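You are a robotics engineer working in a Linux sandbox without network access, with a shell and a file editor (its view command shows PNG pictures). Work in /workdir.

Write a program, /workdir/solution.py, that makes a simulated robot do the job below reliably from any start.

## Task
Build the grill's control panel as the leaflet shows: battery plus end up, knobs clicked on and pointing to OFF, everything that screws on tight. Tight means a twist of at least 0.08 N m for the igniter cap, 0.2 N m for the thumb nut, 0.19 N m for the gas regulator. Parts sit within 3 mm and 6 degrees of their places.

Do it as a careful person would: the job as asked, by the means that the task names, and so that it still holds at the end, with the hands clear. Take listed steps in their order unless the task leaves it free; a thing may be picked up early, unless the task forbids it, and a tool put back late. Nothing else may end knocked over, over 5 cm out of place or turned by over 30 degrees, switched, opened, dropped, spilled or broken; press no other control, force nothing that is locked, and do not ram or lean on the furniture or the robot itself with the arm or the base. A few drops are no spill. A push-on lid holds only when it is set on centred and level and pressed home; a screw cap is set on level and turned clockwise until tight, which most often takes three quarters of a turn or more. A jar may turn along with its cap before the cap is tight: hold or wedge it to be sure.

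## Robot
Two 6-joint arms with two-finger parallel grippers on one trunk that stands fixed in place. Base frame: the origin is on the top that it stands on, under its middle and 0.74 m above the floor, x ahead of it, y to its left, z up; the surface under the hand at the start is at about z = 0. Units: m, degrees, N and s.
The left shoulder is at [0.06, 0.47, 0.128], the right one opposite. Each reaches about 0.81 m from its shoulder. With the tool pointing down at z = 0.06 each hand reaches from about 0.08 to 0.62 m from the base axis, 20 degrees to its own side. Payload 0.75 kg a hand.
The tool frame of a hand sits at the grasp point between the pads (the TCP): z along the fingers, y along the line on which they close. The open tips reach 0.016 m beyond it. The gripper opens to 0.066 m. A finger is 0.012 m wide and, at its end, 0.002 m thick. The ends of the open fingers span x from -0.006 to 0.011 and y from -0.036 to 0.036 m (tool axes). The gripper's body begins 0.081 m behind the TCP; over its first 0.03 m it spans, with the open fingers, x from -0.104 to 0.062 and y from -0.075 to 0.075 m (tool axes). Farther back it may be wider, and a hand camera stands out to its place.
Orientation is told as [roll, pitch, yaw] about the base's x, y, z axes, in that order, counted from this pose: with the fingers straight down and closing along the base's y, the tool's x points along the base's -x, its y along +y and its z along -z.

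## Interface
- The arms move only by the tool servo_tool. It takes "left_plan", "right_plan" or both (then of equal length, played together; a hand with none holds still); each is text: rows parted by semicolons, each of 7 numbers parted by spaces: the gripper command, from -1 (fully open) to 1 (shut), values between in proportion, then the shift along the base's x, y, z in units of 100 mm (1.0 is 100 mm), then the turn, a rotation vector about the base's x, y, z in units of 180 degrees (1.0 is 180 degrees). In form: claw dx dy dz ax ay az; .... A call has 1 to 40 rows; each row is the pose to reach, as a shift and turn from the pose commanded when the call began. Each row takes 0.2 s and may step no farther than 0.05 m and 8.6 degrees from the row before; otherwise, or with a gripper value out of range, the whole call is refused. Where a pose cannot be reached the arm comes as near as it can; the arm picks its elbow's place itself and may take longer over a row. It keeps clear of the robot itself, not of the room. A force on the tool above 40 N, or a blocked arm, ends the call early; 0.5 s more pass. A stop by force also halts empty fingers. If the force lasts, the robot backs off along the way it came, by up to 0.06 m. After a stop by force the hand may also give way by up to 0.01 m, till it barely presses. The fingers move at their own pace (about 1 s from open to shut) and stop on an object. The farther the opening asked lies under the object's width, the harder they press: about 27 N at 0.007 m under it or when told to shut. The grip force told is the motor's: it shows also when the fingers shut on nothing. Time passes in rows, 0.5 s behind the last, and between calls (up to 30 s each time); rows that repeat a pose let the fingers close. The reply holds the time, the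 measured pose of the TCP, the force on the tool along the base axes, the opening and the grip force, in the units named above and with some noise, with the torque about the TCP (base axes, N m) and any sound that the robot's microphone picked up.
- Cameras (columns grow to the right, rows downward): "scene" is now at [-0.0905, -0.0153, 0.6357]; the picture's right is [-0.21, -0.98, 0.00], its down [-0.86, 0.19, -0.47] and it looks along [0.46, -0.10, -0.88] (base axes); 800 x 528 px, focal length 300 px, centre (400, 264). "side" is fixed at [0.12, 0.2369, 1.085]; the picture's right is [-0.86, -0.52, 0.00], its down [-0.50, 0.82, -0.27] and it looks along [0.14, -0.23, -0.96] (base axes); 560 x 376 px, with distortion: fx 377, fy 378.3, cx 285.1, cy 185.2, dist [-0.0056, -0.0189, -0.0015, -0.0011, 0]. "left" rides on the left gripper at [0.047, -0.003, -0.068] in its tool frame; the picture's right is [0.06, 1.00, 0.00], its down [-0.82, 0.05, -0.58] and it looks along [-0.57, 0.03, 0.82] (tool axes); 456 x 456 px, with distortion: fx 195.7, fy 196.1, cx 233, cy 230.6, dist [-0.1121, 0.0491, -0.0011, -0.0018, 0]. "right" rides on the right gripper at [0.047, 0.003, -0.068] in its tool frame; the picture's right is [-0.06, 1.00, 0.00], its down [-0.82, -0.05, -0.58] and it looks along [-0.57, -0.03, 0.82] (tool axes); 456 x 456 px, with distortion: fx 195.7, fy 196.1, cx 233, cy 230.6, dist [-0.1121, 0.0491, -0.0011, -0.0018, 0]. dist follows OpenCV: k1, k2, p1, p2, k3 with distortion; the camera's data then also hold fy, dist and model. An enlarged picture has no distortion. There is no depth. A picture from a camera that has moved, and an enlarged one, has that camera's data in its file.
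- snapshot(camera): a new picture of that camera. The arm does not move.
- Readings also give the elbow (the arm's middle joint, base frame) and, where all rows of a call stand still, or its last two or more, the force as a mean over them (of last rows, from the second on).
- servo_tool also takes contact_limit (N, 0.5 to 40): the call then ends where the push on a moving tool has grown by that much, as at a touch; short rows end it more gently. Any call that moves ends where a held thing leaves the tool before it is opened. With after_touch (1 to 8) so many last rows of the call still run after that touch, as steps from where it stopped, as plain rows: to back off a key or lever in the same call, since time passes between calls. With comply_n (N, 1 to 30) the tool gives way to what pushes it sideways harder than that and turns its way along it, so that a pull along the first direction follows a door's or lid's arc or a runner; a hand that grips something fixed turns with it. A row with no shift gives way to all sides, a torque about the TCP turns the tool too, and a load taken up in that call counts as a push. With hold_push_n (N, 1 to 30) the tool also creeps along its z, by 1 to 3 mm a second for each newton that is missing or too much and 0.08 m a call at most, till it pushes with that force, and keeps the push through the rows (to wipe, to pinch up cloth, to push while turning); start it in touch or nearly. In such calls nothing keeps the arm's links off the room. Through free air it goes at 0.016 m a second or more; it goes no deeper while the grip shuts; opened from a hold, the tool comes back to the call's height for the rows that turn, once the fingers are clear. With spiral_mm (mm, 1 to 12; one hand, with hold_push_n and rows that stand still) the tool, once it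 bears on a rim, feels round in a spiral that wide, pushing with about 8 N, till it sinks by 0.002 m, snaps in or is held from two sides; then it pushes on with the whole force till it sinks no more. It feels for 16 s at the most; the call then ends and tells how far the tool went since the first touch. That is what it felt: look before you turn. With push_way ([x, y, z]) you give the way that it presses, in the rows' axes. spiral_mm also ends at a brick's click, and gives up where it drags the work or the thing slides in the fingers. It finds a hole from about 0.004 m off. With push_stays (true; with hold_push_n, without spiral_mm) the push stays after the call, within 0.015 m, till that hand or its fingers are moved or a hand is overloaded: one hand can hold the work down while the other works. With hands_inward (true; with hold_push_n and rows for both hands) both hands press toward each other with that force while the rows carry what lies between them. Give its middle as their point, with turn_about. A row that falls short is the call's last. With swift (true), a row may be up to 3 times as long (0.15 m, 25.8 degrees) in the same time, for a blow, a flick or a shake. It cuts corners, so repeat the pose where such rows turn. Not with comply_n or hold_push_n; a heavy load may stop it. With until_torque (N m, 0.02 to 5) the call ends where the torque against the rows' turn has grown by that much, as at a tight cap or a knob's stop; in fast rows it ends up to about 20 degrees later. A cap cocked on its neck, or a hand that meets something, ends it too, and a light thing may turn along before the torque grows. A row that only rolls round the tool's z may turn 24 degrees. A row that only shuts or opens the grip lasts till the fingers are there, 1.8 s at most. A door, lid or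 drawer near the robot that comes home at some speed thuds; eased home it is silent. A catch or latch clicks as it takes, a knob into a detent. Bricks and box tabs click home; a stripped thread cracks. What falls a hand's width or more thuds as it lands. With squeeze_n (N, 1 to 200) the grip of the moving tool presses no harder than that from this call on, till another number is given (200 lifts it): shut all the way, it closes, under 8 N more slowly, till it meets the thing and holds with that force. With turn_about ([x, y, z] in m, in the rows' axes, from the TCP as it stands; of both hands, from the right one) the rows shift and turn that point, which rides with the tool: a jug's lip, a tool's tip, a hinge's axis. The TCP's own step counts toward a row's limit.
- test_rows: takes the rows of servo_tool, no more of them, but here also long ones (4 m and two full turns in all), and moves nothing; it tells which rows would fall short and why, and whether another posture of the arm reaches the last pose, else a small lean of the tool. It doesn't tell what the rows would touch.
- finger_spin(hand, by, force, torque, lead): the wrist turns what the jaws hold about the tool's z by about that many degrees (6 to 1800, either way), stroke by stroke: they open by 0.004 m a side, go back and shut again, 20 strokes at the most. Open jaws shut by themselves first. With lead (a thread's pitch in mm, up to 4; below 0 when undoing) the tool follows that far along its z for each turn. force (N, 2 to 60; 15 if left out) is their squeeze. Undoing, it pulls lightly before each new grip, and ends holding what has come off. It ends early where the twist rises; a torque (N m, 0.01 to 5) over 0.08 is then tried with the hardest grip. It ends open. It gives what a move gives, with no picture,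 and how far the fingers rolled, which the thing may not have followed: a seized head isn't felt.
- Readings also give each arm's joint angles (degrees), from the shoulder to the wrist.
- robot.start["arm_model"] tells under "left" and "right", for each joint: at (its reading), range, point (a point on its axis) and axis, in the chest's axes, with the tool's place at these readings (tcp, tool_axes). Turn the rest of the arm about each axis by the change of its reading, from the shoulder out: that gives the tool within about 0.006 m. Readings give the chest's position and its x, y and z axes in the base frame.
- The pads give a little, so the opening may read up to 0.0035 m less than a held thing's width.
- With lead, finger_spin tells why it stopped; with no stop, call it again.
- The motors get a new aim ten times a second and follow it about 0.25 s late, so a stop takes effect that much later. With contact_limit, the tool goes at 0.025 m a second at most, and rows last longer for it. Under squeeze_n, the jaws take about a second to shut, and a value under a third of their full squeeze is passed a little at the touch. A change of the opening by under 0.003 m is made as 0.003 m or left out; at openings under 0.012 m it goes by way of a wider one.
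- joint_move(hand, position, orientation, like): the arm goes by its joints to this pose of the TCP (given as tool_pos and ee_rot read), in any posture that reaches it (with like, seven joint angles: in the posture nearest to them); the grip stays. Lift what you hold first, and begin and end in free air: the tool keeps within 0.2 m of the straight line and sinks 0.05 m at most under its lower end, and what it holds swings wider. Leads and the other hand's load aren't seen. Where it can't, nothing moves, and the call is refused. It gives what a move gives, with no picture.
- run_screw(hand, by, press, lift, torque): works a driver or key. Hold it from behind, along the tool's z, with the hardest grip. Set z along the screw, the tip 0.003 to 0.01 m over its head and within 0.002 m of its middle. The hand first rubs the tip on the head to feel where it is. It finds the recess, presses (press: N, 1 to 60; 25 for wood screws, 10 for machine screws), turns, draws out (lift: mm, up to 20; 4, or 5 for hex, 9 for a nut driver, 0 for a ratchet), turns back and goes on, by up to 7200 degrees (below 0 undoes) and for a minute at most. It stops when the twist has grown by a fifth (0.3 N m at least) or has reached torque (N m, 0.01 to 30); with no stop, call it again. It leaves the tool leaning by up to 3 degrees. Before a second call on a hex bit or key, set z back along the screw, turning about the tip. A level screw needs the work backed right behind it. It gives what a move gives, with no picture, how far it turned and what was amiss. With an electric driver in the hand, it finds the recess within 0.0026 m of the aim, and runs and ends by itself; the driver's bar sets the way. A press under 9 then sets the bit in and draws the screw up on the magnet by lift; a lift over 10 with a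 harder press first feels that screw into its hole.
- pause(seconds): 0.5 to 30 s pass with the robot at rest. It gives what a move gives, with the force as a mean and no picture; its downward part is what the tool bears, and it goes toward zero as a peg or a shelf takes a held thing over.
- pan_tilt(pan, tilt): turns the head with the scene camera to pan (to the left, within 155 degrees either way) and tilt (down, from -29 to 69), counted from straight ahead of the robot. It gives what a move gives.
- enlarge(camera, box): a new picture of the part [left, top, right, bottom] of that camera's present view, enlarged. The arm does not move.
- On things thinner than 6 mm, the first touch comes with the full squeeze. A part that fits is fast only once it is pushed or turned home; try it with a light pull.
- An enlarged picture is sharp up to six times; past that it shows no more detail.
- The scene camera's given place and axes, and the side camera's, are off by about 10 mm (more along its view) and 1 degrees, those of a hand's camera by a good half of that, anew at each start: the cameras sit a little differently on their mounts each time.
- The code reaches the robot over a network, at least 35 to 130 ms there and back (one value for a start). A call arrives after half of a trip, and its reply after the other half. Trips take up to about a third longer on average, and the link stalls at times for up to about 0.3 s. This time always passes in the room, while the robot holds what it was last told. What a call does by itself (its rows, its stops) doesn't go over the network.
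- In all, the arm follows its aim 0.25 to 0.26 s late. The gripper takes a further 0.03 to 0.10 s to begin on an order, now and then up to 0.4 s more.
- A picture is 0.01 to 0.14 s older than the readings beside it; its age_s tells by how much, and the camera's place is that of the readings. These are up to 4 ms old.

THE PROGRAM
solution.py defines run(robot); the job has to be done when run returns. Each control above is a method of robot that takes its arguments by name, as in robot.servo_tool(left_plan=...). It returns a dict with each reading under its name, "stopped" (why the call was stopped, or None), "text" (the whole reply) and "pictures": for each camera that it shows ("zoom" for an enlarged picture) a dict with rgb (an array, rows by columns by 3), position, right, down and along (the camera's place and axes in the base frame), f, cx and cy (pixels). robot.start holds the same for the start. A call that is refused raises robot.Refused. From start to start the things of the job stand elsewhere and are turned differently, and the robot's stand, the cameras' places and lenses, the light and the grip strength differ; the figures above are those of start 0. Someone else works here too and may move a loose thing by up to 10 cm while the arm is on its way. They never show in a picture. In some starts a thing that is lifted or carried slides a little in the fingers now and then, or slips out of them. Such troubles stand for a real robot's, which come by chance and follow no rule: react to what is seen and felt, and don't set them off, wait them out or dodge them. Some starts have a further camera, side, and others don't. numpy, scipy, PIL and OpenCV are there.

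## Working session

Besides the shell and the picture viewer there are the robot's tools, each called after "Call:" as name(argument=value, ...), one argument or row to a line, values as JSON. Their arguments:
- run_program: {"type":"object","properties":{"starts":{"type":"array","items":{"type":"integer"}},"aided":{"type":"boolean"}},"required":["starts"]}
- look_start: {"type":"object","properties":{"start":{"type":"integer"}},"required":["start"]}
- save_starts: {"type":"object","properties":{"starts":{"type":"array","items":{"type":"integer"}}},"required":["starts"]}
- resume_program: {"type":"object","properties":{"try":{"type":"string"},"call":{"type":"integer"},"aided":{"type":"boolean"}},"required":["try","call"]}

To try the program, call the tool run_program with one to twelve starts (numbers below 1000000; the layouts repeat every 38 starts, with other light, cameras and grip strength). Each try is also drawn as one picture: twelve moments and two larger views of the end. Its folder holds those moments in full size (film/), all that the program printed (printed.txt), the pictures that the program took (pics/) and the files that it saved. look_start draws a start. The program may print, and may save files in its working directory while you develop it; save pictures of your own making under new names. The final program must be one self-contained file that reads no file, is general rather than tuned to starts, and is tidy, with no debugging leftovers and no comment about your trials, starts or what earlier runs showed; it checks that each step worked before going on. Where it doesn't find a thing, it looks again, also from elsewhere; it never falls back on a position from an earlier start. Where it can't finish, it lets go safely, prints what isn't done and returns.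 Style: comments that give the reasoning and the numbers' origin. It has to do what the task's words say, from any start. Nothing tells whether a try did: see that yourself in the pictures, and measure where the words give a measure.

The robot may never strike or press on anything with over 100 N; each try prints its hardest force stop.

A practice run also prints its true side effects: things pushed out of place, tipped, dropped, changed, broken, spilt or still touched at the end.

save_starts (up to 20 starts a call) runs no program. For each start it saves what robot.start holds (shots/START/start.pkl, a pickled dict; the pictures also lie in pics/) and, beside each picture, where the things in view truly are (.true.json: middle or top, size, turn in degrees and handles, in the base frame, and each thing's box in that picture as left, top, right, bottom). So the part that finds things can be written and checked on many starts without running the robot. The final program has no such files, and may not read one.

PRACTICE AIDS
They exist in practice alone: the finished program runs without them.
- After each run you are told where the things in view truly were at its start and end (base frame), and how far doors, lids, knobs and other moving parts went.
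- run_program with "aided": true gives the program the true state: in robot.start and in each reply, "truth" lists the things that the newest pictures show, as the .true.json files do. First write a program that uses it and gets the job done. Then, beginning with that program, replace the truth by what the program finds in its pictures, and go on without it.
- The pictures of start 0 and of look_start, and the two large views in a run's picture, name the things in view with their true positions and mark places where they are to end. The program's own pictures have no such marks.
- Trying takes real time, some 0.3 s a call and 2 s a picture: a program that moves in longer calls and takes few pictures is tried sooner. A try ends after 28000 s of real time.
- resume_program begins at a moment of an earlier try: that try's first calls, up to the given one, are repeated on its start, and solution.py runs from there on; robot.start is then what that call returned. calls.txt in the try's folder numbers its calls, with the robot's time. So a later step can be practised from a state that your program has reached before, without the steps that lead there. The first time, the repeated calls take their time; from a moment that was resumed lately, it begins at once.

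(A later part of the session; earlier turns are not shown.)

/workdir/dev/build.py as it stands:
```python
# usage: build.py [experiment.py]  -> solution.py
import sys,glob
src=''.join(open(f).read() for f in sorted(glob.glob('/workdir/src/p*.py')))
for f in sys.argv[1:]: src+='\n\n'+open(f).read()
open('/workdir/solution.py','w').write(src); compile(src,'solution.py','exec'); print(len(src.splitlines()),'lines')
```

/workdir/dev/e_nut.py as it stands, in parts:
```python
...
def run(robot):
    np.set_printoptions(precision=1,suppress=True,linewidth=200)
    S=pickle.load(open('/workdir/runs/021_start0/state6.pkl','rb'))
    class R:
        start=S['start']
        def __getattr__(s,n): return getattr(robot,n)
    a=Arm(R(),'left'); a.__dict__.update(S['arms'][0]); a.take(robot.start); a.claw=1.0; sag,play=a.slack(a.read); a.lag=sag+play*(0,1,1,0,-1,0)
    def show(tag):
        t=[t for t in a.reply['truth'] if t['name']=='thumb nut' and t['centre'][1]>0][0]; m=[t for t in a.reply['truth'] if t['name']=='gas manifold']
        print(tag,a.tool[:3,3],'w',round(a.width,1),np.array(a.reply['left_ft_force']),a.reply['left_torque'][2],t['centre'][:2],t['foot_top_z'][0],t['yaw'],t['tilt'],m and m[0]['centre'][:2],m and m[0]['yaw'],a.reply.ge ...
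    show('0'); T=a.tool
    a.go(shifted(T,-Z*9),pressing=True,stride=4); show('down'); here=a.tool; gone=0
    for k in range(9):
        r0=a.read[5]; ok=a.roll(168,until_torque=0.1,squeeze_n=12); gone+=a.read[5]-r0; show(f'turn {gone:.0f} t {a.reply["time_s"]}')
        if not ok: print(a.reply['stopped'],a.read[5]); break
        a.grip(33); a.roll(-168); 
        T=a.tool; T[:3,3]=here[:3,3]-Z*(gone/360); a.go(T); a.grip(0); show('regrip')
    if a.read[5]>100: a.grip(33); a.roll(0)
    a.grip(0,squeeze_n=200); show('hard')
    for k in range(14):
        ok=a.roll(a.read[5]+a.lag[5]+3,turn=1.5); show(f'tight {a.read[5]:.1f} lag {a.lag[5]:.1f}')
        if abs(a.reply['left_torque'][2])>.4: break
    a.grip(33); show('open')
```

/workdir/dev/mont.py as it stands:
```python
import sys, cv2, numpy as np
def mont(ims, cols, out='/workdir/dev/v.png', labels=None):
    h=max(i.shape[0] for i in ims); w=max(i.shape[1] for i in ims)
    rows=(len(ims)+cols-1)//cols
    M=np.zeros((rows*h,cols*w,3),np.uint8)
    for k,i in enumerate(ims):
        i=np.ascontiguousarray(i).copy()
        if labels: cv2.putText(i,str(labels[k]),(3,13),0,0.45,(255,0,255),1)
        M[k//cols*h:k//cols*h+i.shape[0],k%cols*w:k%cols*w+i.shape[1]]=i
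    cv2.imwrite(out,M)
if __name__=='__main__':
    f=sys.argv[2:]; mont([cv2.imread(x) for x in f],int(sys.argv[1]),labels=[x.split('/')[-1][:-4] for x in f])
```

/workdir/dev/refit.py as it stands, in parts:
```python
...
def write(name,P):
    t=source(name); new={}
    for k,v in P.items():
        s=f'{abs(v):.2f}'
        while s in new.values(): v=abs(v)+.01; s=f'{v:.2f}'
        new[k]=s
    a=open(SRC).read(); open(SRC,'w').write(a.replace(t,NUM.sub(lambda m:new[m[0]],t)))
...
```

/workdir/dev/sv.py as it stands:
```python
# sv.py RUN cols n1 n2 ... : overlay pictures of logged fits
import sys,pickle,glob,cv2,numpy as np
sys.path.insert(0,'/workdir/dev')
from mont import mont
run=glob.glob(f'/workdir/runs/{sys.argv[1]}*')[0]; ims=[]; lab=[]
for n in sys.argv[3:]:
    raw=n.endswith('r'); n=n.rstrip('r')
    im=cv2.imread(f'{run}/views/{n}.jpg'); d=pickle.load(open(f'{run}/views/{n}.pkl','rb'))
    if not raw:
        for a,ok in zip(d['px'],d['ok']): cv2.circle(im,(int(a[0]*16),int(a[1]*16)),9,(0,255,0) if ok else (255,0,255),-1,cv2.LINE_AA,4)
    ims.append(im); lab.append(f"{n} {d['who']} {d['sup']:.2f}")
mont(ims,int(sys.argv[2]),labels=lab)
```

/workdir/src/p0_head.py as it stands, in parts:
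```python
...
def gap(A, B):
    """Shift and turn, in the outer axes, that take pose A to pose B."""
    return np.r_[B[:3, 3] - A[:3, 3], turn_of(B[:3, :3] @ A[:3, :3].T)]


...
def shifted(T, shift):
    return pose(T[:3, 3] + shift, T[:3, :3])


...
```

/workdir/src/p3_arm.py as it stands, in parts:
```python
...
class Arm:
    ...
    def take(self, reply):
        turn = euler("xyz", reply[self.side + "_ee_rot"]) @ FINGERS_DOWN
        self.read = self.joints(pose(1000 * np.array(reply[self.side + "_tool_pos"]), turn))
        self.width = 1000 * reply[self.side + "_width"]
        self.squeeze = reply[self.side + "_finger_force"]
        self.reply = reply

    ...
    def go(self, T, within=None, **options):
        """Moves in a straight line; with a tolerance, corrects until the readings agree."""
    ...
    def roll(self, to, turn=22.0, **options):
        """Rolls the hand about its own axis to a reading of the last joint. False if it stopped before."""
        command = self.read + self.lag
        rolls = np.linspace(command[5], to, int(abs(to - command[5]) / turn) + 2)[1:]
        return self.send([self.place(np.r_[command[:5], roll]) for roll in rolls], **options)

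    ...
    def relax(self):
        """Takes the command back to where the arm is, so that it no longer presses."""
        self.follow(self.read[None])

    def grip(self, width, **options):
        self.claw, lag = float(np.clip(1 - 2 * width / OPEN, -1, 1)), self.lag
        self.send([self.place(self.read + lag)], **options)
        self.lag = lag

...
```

Call:
resume_program(
  try="021_start0",
  call=325,
  aided=true,
)

```text
start 0: the program ran to its end; ended at 560 s after 50 calls; force stops 0; side effects: cp nut2 is still touched; picture: runs/023_start0/film.png
truly, at the start (base frame, m): gas manifold middle [0.334, -0.022, 0.036], turned -88.0 degrees; gas valve middle [0.107, 0.174, 0.031], turned -41.0 degrees; knob bezel middle [0.062, 0.322, 0.007], turned -112.0 degrees; gas valve middle [0.218, 0.005, 0.031], turned 135.0 degrees; knob bezel middle [0.258, -0.274, 0.007], turned 110.0 degrees; gas valve middle [0.296, 0.287, 0.031], turned -85.0 degrees; knob bezel middle [0.128, -0.364, 0.007], turned 174.0 degrees; spark igniter middle [0.379, 0.234, 0.026], turned 108.0 degrees; igniter battery middle [0.239, -0.059, 0.025], turned 58.0 degrees; front panel middle [0.515, 0.11, 0.007], turned 82.0 degrees; burner knob middle [0.451, -0.195, 0.013], turned -26.0 degrees; burner knob middle [0.473, -0.383, 0.013], turned -172.0 degrees; burner knob middle [0.311, -0.393, 0.013], turned 17.0 degrees; thumb nut middle [0.385, -0.269, 0.008], turned 143.0 degrees; thumb nut middle [0.381, -0.533, 0.008], turned 136.0 degrees; igniter cap middle [0.108, 0.005, 0.015], turned -161.0 degrees
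truly, at the end (base frame, m): gas manifold middle [0.333, -0.021, 0.036], turned -88.0 degrees; gas valve middle [0.342, -0.087, 0.051], turned -88.0 degrees; knob bezel middle [0.062, 0.322, 0.007], turned -112.0 degrees; gas valve middle [0.34, -0.025, 0.051], turned -88.0 degrees; knob bezel middle [0.258, -0.274, 0.007], turned 110.0 degrees; gas valve middle [0.338, 0.037, 0.051], turned -88.0 degrees; knob bezel middle [0.128, -0.363, 0.007], turned 174.0 degrees; spark igniter middle [0.337, -0.153, 0.046], turned 92.0 degrees; igniter battery middle [0.239, -0.059, 0.025], turned 58.0 degrees; front panel middle [0.334, -0.055, 0.052], turned -88.0 degrees; burner knob middle [0.451, -0.195, 0.013], turned -26.0 degrees; burner knob middle [0.473, -0.383, 0.013], turned -172.0 degrees; burner knob middle [0.311, -0.393, 0.013], turned 17.0 degrees; thumb nut middle [0.385, -0.269, 0.008], turned 143.0 degrees; thumb nut middle [0.329, 0.089, 0.066], turned -177.0 degrees; igniter cap middle [0.108, 0.005, 0.015], turned -161.0 degrees
88] 0.061 34.0 0 [0.334, -0.022] -88.0 
regrip [326.5  89.5  84.8] w 24.2 [-5.   5.3 -0.4] 0.01 [0.331, 0.088] 0.061 34.0 0 [0.334, -0.022] -88.0 
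turn 1961 t 523.0 [326.1  89.4  84.2] w 23.7 [-2.5  4.   0.3] 0.03 [0.331, 0.088] 0.06 64.0 0 [0.334, -0.022] -88.0 
regrip [327.3  88.5  83.3] w 24.2 [ 4.8 -8.   3.8] 0.0 [0.331, 0.088] 0.06 64.0 0 [0.334, -0.022] -88.0 
turn 2298 t 537.5 [338.3  92.6  88.8] w 0.0 [-0.6  1.8 -0.2] 0.02 [0.328, 0.09] 0.059 -170.0 0 [0.332, -0.019] -88.0 
stopped in row 16 (left hand): the held thing left the tool; the commanded pose is now the measured one 168.13035625296297
hard [337.6  93.2  90.9] w 0.0 [-5.4  7.2 -1.8] -0.05 [0.329, 0.089] 0.059 -178.0 0 [0.333, -0.021] -88.0 
tight 1.5 lag 0.5 [337.1  92.3  90.7] w 0.0 [-2.6  2.5  2.7] 0.03 [0.329, 0.089] 0.059 -178.0 0 [0.333, -0.021] -88.0 
tight 4.7 lag 0.3 [338.   92.4  91. ] w 0.0 [-2.7  3.3  0.3] 0.01 [0.329, 0.089] 0.059 -178.0 0 [0.333, -0.021] -88.0 
tight 7.3 lag 0.7 [338.4  92.5  90.9] w 0.0 [-3.6  4.9 -0.7] 0.0 [0.329, 0.089] 0.059 -178.0 0 [0.333, -0.021] -88.0 
tight 10.3 lag 0.7 [338.4  92.4  90.7] w 0.0 [-1.9  4.3 -1. ] 0.04 [0.329, 0.089] 0.059 -178.0 0 [0.333, -0.021] -88.0 
tight 13.2 lag 0.8 [339.3  92.2  88.9] w 0.0 [ 1.6 -3.3  1.1] 0.02 [0.329, 0.089] 0.059 -178.0 0 [0.333, -0.021] -88.0 
tight 15.9 lag 1.1 [339.1  92.3  88.4] w 0.0 [ 3.9 -4.8  0.9] 0.08 [0.329, 0.089] 0.059 -178.0 0 [0.333, -0.021] -88.0 
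tight 18.7 lag 1.3 [339.3  92.6  88.4] w 0.0 [ 1.3 -1.7 -0.7] 0.03 [0.329, 0.089] 0.059 -178.0 0 [0.333, -0.021] -88.0 
tight 22.0 lag 1.0 [339.5  92.5  88.4] w 0.0 [ 2.8 -1.6  1.4] 0.06 [0.329, 0.089] 0.059 -178.0 0 [0.333, -0.021] -88.0 
tight 24.8 lag 1.2 [339.6  92.6  88.4] w 0.0 [ 1.5 -1.8  0.2] 0.05 [0.329, 0.089] 0.059 -178.0 0 [0.333, -0.021] -88.0 
tight 27.6 lag 1.4 [339.2  91.9  88.2] w 0.0 [ 3.9 -5.   1.6] 0.08 [0.329, 0.089] 0.059 -178.0 0 [0.333, -0.021] -88.0 
tight 30.4 lag 1.6 [339.4  91.9  88.1] w 0.0 [ 3.6 -4.5  0.9] 0.08 [0.329, 0.089] 0.059 -178.0 0 [0.333, -0.021] -88.0 
tight 33.5 lag 1.5 [339.2  92.4  85.7] w 0.0 [ 4.6 -4.8  0.6] 0.02 [0.329, 0.089] 0.059 -178.0 0 [0.333, -0.021] -88.0 
tight 36.4 lag 1.6 [339.   92.6  85.1] w 0.0 [ 2.6 -2.3 -0.3] 0.04 [0.329, 0.089] 0.059 -178.0 0 [0.333, -0.021] -88.0 
tight 39.4 lag 1.6 [339.1  92.1  85.2] w 0.0 [ 4.9 -4.2  0. ] 0.01 [0.329, 0.089] 0.059 -178.0 0 [0.333, -0.021] -88.0 
open [353.1  96.6  88. ] w 31.5 [10.7 -7.7 -0.5] 0.08 [0.329, 0.089] 0.059 -177.0 0 [0.333, -0.021] -88.0
```

```bash
cd /workdir && head -16 runs/023_start0/printed.txt; ls runs/023_start0/pics | tail -3; python3 dev/sv.py 021 4 15r 17r 19r 20
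```

```text
0 [326.6  89.9  96.6] w 23.2 [ 0.4 -0.7  2.5] 0.01 [0.331, 0.089] 0.072 -164.0 1 [0.334, -0.022] -88.0 
down [327.1  89.   89.1] w 23.2 [ 0.6 -0.4  8. ] -0.03 [0.331, 0.088] 0.065 -164.0 0 [0.334, -0.022] -88.0 
turn 282 t 460.3 [326.7  89.   88.2] w 23.7 [-0.6  1.2  3.6] 0.03 [0.331, 0.088] 0.064 -85.0 0 [0.334, -0.022] -88.0 
regrip [327.3  87.9  89. ] w 23.7 [-1.7  1.3  2.1] -0.01 [0.331, 0.088] 0.064 -85.0 0 [0.334, -0.022] -88.0 
turn 617 t 473.4 [327.7  88.2  88. ] w 23.7 [-4.1  3.4  0.2] 0.04 [0.331, 0.088] 0.063 -55.0 0 [0.334, -0.022] -88.0 
regrip [326.7  89.1  85. ] w 23.9 [ 2.8 -3.9 -0.8] -0.05 [0.331, 0.088] 0.063 -54.0 0 [0.334, -0.022] -88.0 
turn 952 t 486.3 [326.7  89.1  84.6] w 23.7 [ 5.6 -8.4 -0.8] 0.05 [0.331, 0.088] 0.062 -25.0 0 [0.334, -0.022] -88.0 
regrip [327.1  88.3  89.1] w 23.9 [ 0.2 -2.   0.2] -0.07 [0.331, 0.088] 0.062 -25.0 0 [0.334, -0.022] -88.0 
turn 1288 t 499.4 [327.5  88.6  88.9] w 23.7 [-3.5  3.8 -0.2] 0.01 [0.331, 0.088] 0.061 7.0 0 [0.334, -0.022] -88.0 
regrip [327.1  88.3  86. ] w 23.7 [-1.2  1.4  2.4] 0.03 [0.331, 0.088] 0.061 7.0 0 [0.334, -0.022] -88.0 
turn 1626 t 510.6 [327.4  88.6  84.1] w 23.7 [-0.7  0.3  0.7] 0.04 [0.331, 0.088] 0.061 34.0 0 [0.334, -0.022] -88.0 
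regrip [326.5  89.5  84.8] w 24.2 [-5.   5.3 -0.4] 0.01 [0.331, 0.088] 0.061 34.0 0 [0.334, -0.022] -88.0 
turn 1961 t 523.0 [326.1  89.4  84.2] w 23.7 [-2.5  4.   0.3] 0.03 [0.331, 0.088] 0.06 64.0 0 [0.334, -0.022] -88.0 
regrip [327.3  88.5  83.3] w 24.2 [ 4.8 -8.   3.8] 0.0 [0.331, 0.088] 0.06 64.0 0 [0.334, -0.022] -88.0 
turn 2298 t 537.5 [338.3  92.6  88.8] w 0.0 [-0.6  1.8 -0.2] 0.02 [0.328, 0.09] 0.059 -170.0 0 [0.332, -0.019] -88.0 
stopped in row 16 (left hand): the held thing left the tool; the commanded pose is now the measured one 168.13035625296297ls: cannot access 'runs/023_start0/pics': No such file or directory
```

View /workdir/dev/v.png

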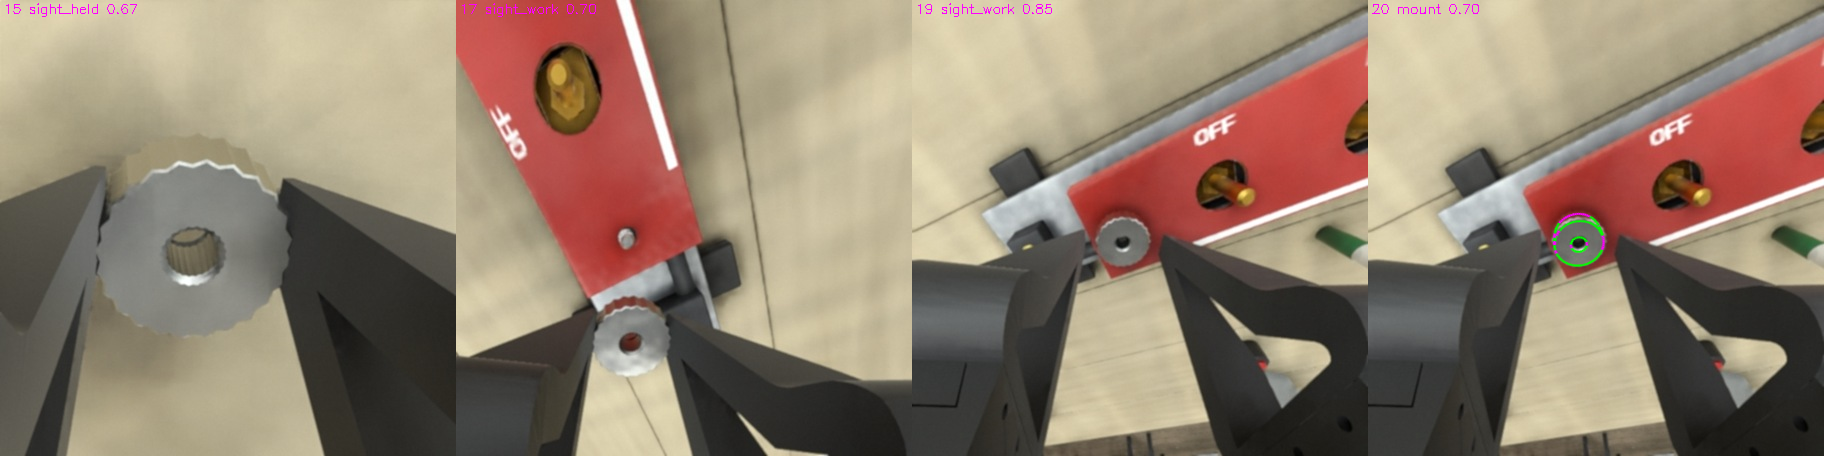

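```bash
cd /workdir && tail -22 runs/023_start0/calls.txt | head -4; python3 - <<'E'
t=open('/workdir/dev/e_nut.py').read()
t=t[:t.index("    a.go(shifted(T,-Z*9)")]+'''    a.grip(0,squeeze_n=200); show('hard'); a.roll(a.read[5]+205); show('fast')
    ok=a.roll(a.read[5]+100,turn=3,until_torque=0.08); show(f'slow {a.read[5]:.1f}'); print(a.reply['stopped'])
    for k in range(14):
        ok=a.roll(a.read[5]+a.lag[5]+2,turn=1); show(f'tight {a.read[5]:.1f} lag {a.lag[5]:.1f}')
        if abs(a.reply['left_torque'][2])>.55 or not ok: break
    a.relax(); show('relax'); a.grip(33); show('open')
'''
t=t.replace("a.lag=sag+play*(0,1,1,0,-1,0)","a.lag=sag")
open('/workdir/dev/e_nut.py','w').write(t)
E
python3 dev/build.py dev/e_nut.py
```

```text
354 527.8 s servo_tool
355 528.8 s servo_tool
356 530.2 s servo_tool
357 537.5 s servo_tool
1522 lines
```

Call:
resume_program(
  try="023_start0",
  call=356,
  aided=true,
)

```text
start 0: the program ran to its end; ended at 558 s after 19 calls; force stops 0; side effects: none; picture: runs/024_start0/film.png
truly, at the start (base frame, m): gas manifold middle [0.334, -0.022, 0.036], turned -88.0 degrees; gas valve middle [0.107, 0.174, 0.031], turned -41.0 degrees; knob bezel middle [0.062, 0.322, 0.007], turned -112.0 degrees; gas valve middle [0.218, 0.005, 0.031], turned 135.0 degrees; knob bezel middle [0.258, -0.274, 0.007], turned 110.0 degrees; gas valve middle [0.296, 0.287, 0.031], turned -85.0 degrees; knob bezel middle [0.128, -0.364, 0.007], turned 174.0 degrees; spark igniter middle [0.379, 0.234, 0.026], turned 108.0 degrees; igniter battery middle [0.239, -0.059, 0.025], turned 58.0 degrees; front panel middle [0.515, 0.11, 0.007], turned 82.0 degrees; burner knob middle [0.451, -0.195, 0.013], turned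 -26.0 degrees; burner knob middle [0.473, -0.383, 0.013], turned -172.0 degrees; burner knob middle [0.311, -0.393, 0.013], turned 17.0 degrees; thumb nut middle [0.385, -0.269, 0.008], turned 143.0 degrees; thumb nut middle [0.381, -0.533, 0.008], turned 136.0 degrees; igniter cap middle [0.108, 0.005, 0.015], turned -161.0 degrees
truly, at the end (base frame, m): gas manifold middle [0.334, -0.022, 0.036], turned -88.0 degrees; gas valve middle [0.343, -0.089, 0.051], turned -89.0 degrees; knob bezel middle [0.062, 0.322, 0.007], turned -112.0 degrees; gas valve middle [0.341, -0.026, 0.051], turned -89.0 degrees; knob bezel middle [0.258, -0.274, 0.007], turned 110.0 degrees; gas valve middle [0.34, 0.036, 0.051], turned -89.0 degrees; knob bezel middle [0.128, -0.363, 0.007], turned 174.0 degrees; spark igniter middle [0.337, -0.154, 0.046], turned 92.0 degrees; igniter battery middle [0.239, -0.059, 0.025], turned 58.0 degrees; front panel middle [0.335, -0.056, 0.052], turned -88.0 degrees; burner knob middle [0.451, -0.195, 0.013], turned -26.0 degrees; burner knob middle [0.473, -0.383, 0.013], turned -172.0 degrees; burner knob middle [0.311, -0.393, 0.013], turned 17.0 degrees; thumb nut middle [0.385, -0.269, 0.008], turned 143.0 degrees; thumb nut middle [0.331, 0.088, 0.066], turned 178.0 degrees; igniter cap middle [0.108, 0.005, 0.015], turned -161.0 degrees
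0 [327.   88.5  83.2] w 24.2 [ 4.6 -7.8  3.5] 0.02 [0.331, 0.088] 0.06 64.0 0 [0.334, -0.022] -88.0 
hard [327.   88.4  83.3] w 23.5 [ 2.9 -5.3 -0.7] -0.02 [0.331, 0.088] 0.06 64.0 0 [0.334, -0.022] -88.0 
fast [326.8  89.8  82.4] w 23.5 [-0.4  0.7  0.1] 0.0 [0.331, 0.088] 0.059 -137.0 0 [0.334, -0.022] -88.0 
slow 70.8 [327.5  89.9  82.6] w 23.2 [-0.9  1.3  0.2] -0.13 [0.331, 0.088] 0.059 -169.0 0 [0.334, -0.022] -88.0 
stopped in row 13 (left hand): the torque grew by the amount asked; the commanded pose is now the measured one
tight 71.0 lag 1.8 [327.5  90.   82.6] w 23.2 [-1.2  0.5 -0.2] 0.1 [0.331, 0.088] 0.059 -169.0 0 [0.334, -0.022] -88.0 
tight 72.6 lag 2.2 [327.5  90.   82.6] w 23.2 [ 0.5 -1.2  1. ] 0.19 [0.331, 0.088] 0.059 -171.0 0 [0.334, -0.022] -88.0 
tight 74.6 lag 2.2 [327.6  89.9  82.6] w 23.2 [-1.   1.4  0.1] 0.15 [0.331, 0.088] 0.059 -173.0 0 [0.334, -0.022] -88.0 
tight 76.4 lag 2.4 [327.6  90.   82.6] w 23.2 [ 1.4 -0.8  0.5] 0.13 [0.331, 0.088] 0.059 -174.0 0 [0.334, -0.022] -88.0 
tight 78.3 lag 2.5 [327.7  90.   82.6] w 23.2 [ 0.9 -2.2 -0.5] 0.2 [0.331, 0.088] 0.059 -175.0 0 [0.334, -0.022] -88.0 
tight 80.4 lag 2.4 [327.9  90.2  82.6] w 23.2 [ 1.7 -1.2 -0.3] 0.2 [0.331, 0.088] 0.059 -176.0 0 [0.334, -0.022] -88.0 
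tight 82.5 lag 2.3 [328.   90.2  82.6] w 23.2 [ 0.5 -0.7 -0.7] 0.25 [0.331, 0.088] 0.059 -177.0 0 [0.334, -0.022] -88.0 
tight 84.4 lag 2.4 [328.1  90.3  82.4] w 23.5 [ 1.3 -2.4 -0.1] 0.26 [0.331, 0.088] 0.059 -178.0 0 [0.334, -0.022] -88.0 
tight 86.3 lag 2.5 [328.3  90.4  82.4] w 23.5 [-0.4  0.2  0.3] 0.25 [0.331, 0.088] 0.059 -179.0 0 [0.334, -0.022] -88.0 
tight 88.4 lag 2.4 [328.5  90.5  82.3] w 23.2 [ 1.6 -2.4  0.3] 0.28 [0.331, 0.088] 0.059 180.0 0 [0.334, -0.022] -88.0 
tight 90.4 lag 2.4 [328.7  90.7  82.3] w 23.5 [ 2.5 -3.5  1. ] 0.27 [0.331, 0.088] 0.059 179.0 0 [0.334, -0.022] -88.0 
tight 92.7 lag 2.1 [329.1  90.9  82.3] w 23.5 [ 2.4 -3.7  1.3] 0.24 [0.331, 0.088] 0.059 179.0 0 [0.334, -0.022] -88.0 
tight 94.4 lag 2.4 [329.4  91.1  82.3] w 23.5 [ 3.5 -3.6  0.7] 0.24 [0.331, 0.088] 0.059 178.0 0 [0.334, -0.022] -88.0 
tight 97.5 lag 1.3 [330.   91.1  82.7] w 23.2 [-0.2  0.3  0. ] 0.05 [0.331, 0.088] 0.059 178.0 0 [0.334, -0.022] -88.0 
relax [330.4  91.2  82.7] w 23.0 [-1.5  2.9 -1.6] -0.05 [0.331, 0.088] 0.059 178.0 0 [0.334, -0.022] -88.0 
open [329.1  91.2  82.8] w 33.1 [-1.3  0.5 -2.1] -0.05 [0.331, 0.088] 0.059 178.0 0 [0.334, -0.022] -88.0
```

```bash
cd /workdir && python3 - <<'E'
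t=open('/workdir/dev/e_nut.py').read()
t=t[:t.index("    a.grip(0,squeeze_n=200)")]+'''    a.claw=0.0; here=a.tool; here[:2,3]=(327.2,89.2)
    def trial(tag,dx,dz,roll,n=5,step=4):
        a.roll(roll); T=a.tool; T[:3,3]=here[:3,3]+T[:3,0]*dx+Z*dz; a.go(T,within=.7); a.grip(0); p=a.tool; tq=[]; ys=[]
        for k in range(n):
            a.roll(a.read[5]+a.lag[5]+step,turn=1); tq.append(a.reply['left_torque'][2]); ys.append([t for t in a.reply['truth'] if t['name']=='thumb nut' and t['centre'][1]>0][0]['yaw'])
        print(tag,(p[:3,3]-here[:3,3])@p[:3,:3],'w',round(a.width,1),'F',a.squeeze,tq,ys,'walk',gap(p,a.tool)[:3]@p[:3,:3]); a.relax(); a.grip(33)
    trial('same',0,0,0); trial('same',0,0,47); trial('deep',0,-4,10); trial('deep x-3',-3,-4,-30); trial('x-3',-3,0,20); trial('x+2',2,0,-20); trial('shallow',-2,4,0)
    T=a.tool; T[:3,3]=here[:3,3]; a.go(T,within=.7); a.grip(0)
    for k in range(2):
        a.take(robot.finger_spin(hand='left',by=60,force=30,torque=0.4,lead=1)); show('spin'); print([l for l in a.reply['text'].splitlines() if not l.startswith(('left_','right_','chest','head','time_s','truth'))])
'''
open('/workdir/dev/e_nut.py','w').write(t)
E
python3 dev/build.py dev/e_nut.py
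```

```text
1526 lines
```

Call:
resume_program(
  try="024_start0",
  call=375,
  aided=true,
)

```text
start 0: the program ran to its end; ended at 689 s after 90 calls; force stops 0; side effects: cp nut2 is still touched; picture: runs/025_start0/film.png
truly, at the start (base frame, m): gas manifold middle [0.334, -0.022, 0.036], turned -88.0 degrees; gas valve middle [0.107, 0.174, 0.031], turned -41.0 degrees; knob bezel middle [0.062, 0.322, 0.007], turned -112.0 degrees; gas valve middle [0.218, 0.005, 0.031], turned 135.0 degrees; knob bezel middle [0.258, -0.274, 0.007], turned 110.0 degrees; gas valve middle [0.296, 0.287, 0.031], turned -85.0 degrees; knob bezel middle [0.128, -0.364, 0.007], turned 174.0 degrees; spark igniter middle [0.379, 0.234, 0.026], turned 108.0 degrees; igniter battery middle [0.239, -0.059, 0.025], turned 58.0 degrees; front panel middle [0.515, 0.11, 0.007], turned 82.0 degrees; burner knob middle [0.451, -0.195, 0.013], turned -26.0 degrees; burner knob middle [0.473, -0.383, 0.013], turned -172.0 degrees; burner knob middle [0.311, -0.393, 0.013], turned 17.0 degrees; thumb nut middle [0.385, -0.269, 0.008], turned 143.0 degrees; thumb nut middle [0.381, -0.533, 0.008], turned 136.0 degrees; igniter cap middle [0.108, 0.005, 0.015], turned -161.0 degrees
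truly, at the end (base frame, m): gas manifold middle [0.335, -0.022, 0.036], turned -88.0 degrees; gas valve middle [0.343, -0.089, 0.051], turned -89.0 degrees; knob bezel middle [0.062, 0.322, 0.007], turned -112.0 degrees; gas valve middle [0.341, -0.026, 0.051], turned -89.0 degrees; knob bezel middle [0.258, -0.274, 0.007], turned 110.0 degrees; gas valve middle [0.34, 0.035, 0.051], turned -89.0 degrees; knob bezel middle [0.128, -0.363, 0.007], turned 174.0 degrees; spark igniter middle [0.338, -0.154, 0.046], turned 92.0 degrees; igniter battery middle [0.239, -0.059, 0.025], turned 58.0 degrees; front panel middle [0.335, -0.056, 0.052], turned -88.0 degrees; burner knob middle [0.451, -0.195, 0.013], turned -26.0 degrees; burner knob middle [0.473, -0.383, 0.013], turned -172.0 degrees; burner knob middle [0.311, -0.393, 0.013], turned 17.0 degrees; thumb nut middle [0.385, -0.269, 0.008], turned 143.0 degrees; thumb nut middle [0.332, 0.088, 0.066], turned 165.0 degrees; igniter cap middle [0.108, 0.005, 0.015], turned -161.0 degrees
0 [329.   91.1  82.8] w 33.1 [-1.5  1.  -2.1] 0.0 [0.331, 0.088] 0.059 178.0 0 [0.334, -0.022] -88.0 
same [ 0.6 -0.4  0.3] w 23.7 F 27.3 [0.31, 0.37, 0.36, 0.35, 0.25] [176.0, 173.0, 172.0, 172.0, 171.0] walk [1.6 1.1 0.3]
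same [-0.3 -0.2 -1.6] w 23.2 F 27.1 [0.17, 0.06, 0.09, 0.15, 0.26] [171.0, 171.0, 171.0, 171.0, 170.0] walk [-0.  -0.  -0.9]
deep [ 0.9 -0.3  3.7] w 23.0 F 27.0 [0.36, 0.32, 0.13, 0.22, 0.18] [170.0, 169.0, 169.0, 169.0, 168.0] walk [2.8 1.6 0.1]
deep x-3 [-2.4 -0.3  4.4] w 23.9 F 27.1 [0.11, 0.27, 0.36, 0.27, 0.19] [168.0, 168.0, 168.0, 167.0, 167.0] walk [-1.2 -1.2  0. ]
x-3 [-2.5 -0.3  0.7] w 23.5 F 26.9 [0.18, 0.13, 0.07, 0.1, 0.23] [167.0, 167.0, 167.0, 167.0, 167.0] walk [-0.3 -0.7 -1.1]
x+2 [ 2.1 -0.3  0.2] w 22.8 F 26.4 [0.3, 0.23, 0.15, 0.1, 0.2] [167.0, 166.0, 166.0, 166.0, 166.0] walk [2.6 1.8 0.2]
shallow [-3.  -0.5 -6. ] w 0.0 F 21.6 [0.01, 0.13, 0.18, 0.12, 0.05] [166.0, 166.0, 166.0, 166.0, 166.0] walk [-1.7  2.5 -3.8]
spin [339.5 102.9  79.9] w 0.0 [ 2.4 -2.1  1.5] -0.01 [0.332, 0.088] 0.059 165.0 0 [0.335, -0.022] -88.0 
['fingers rolled: 37.0', 'strokes: 1', 'stopped: the grip shut on nothing']
spin [339.3 103.2  79.6] w 0.0 [ 0.7 -1.7  0.5] 0.01 [0.332, 0.088] 0.059 165.0 0 [0.335, -0.022] -88.0 
['fingers rolled: 0.0', 'strokes: 0', 'stopped: the jaws are shut, and hold nothing']
```

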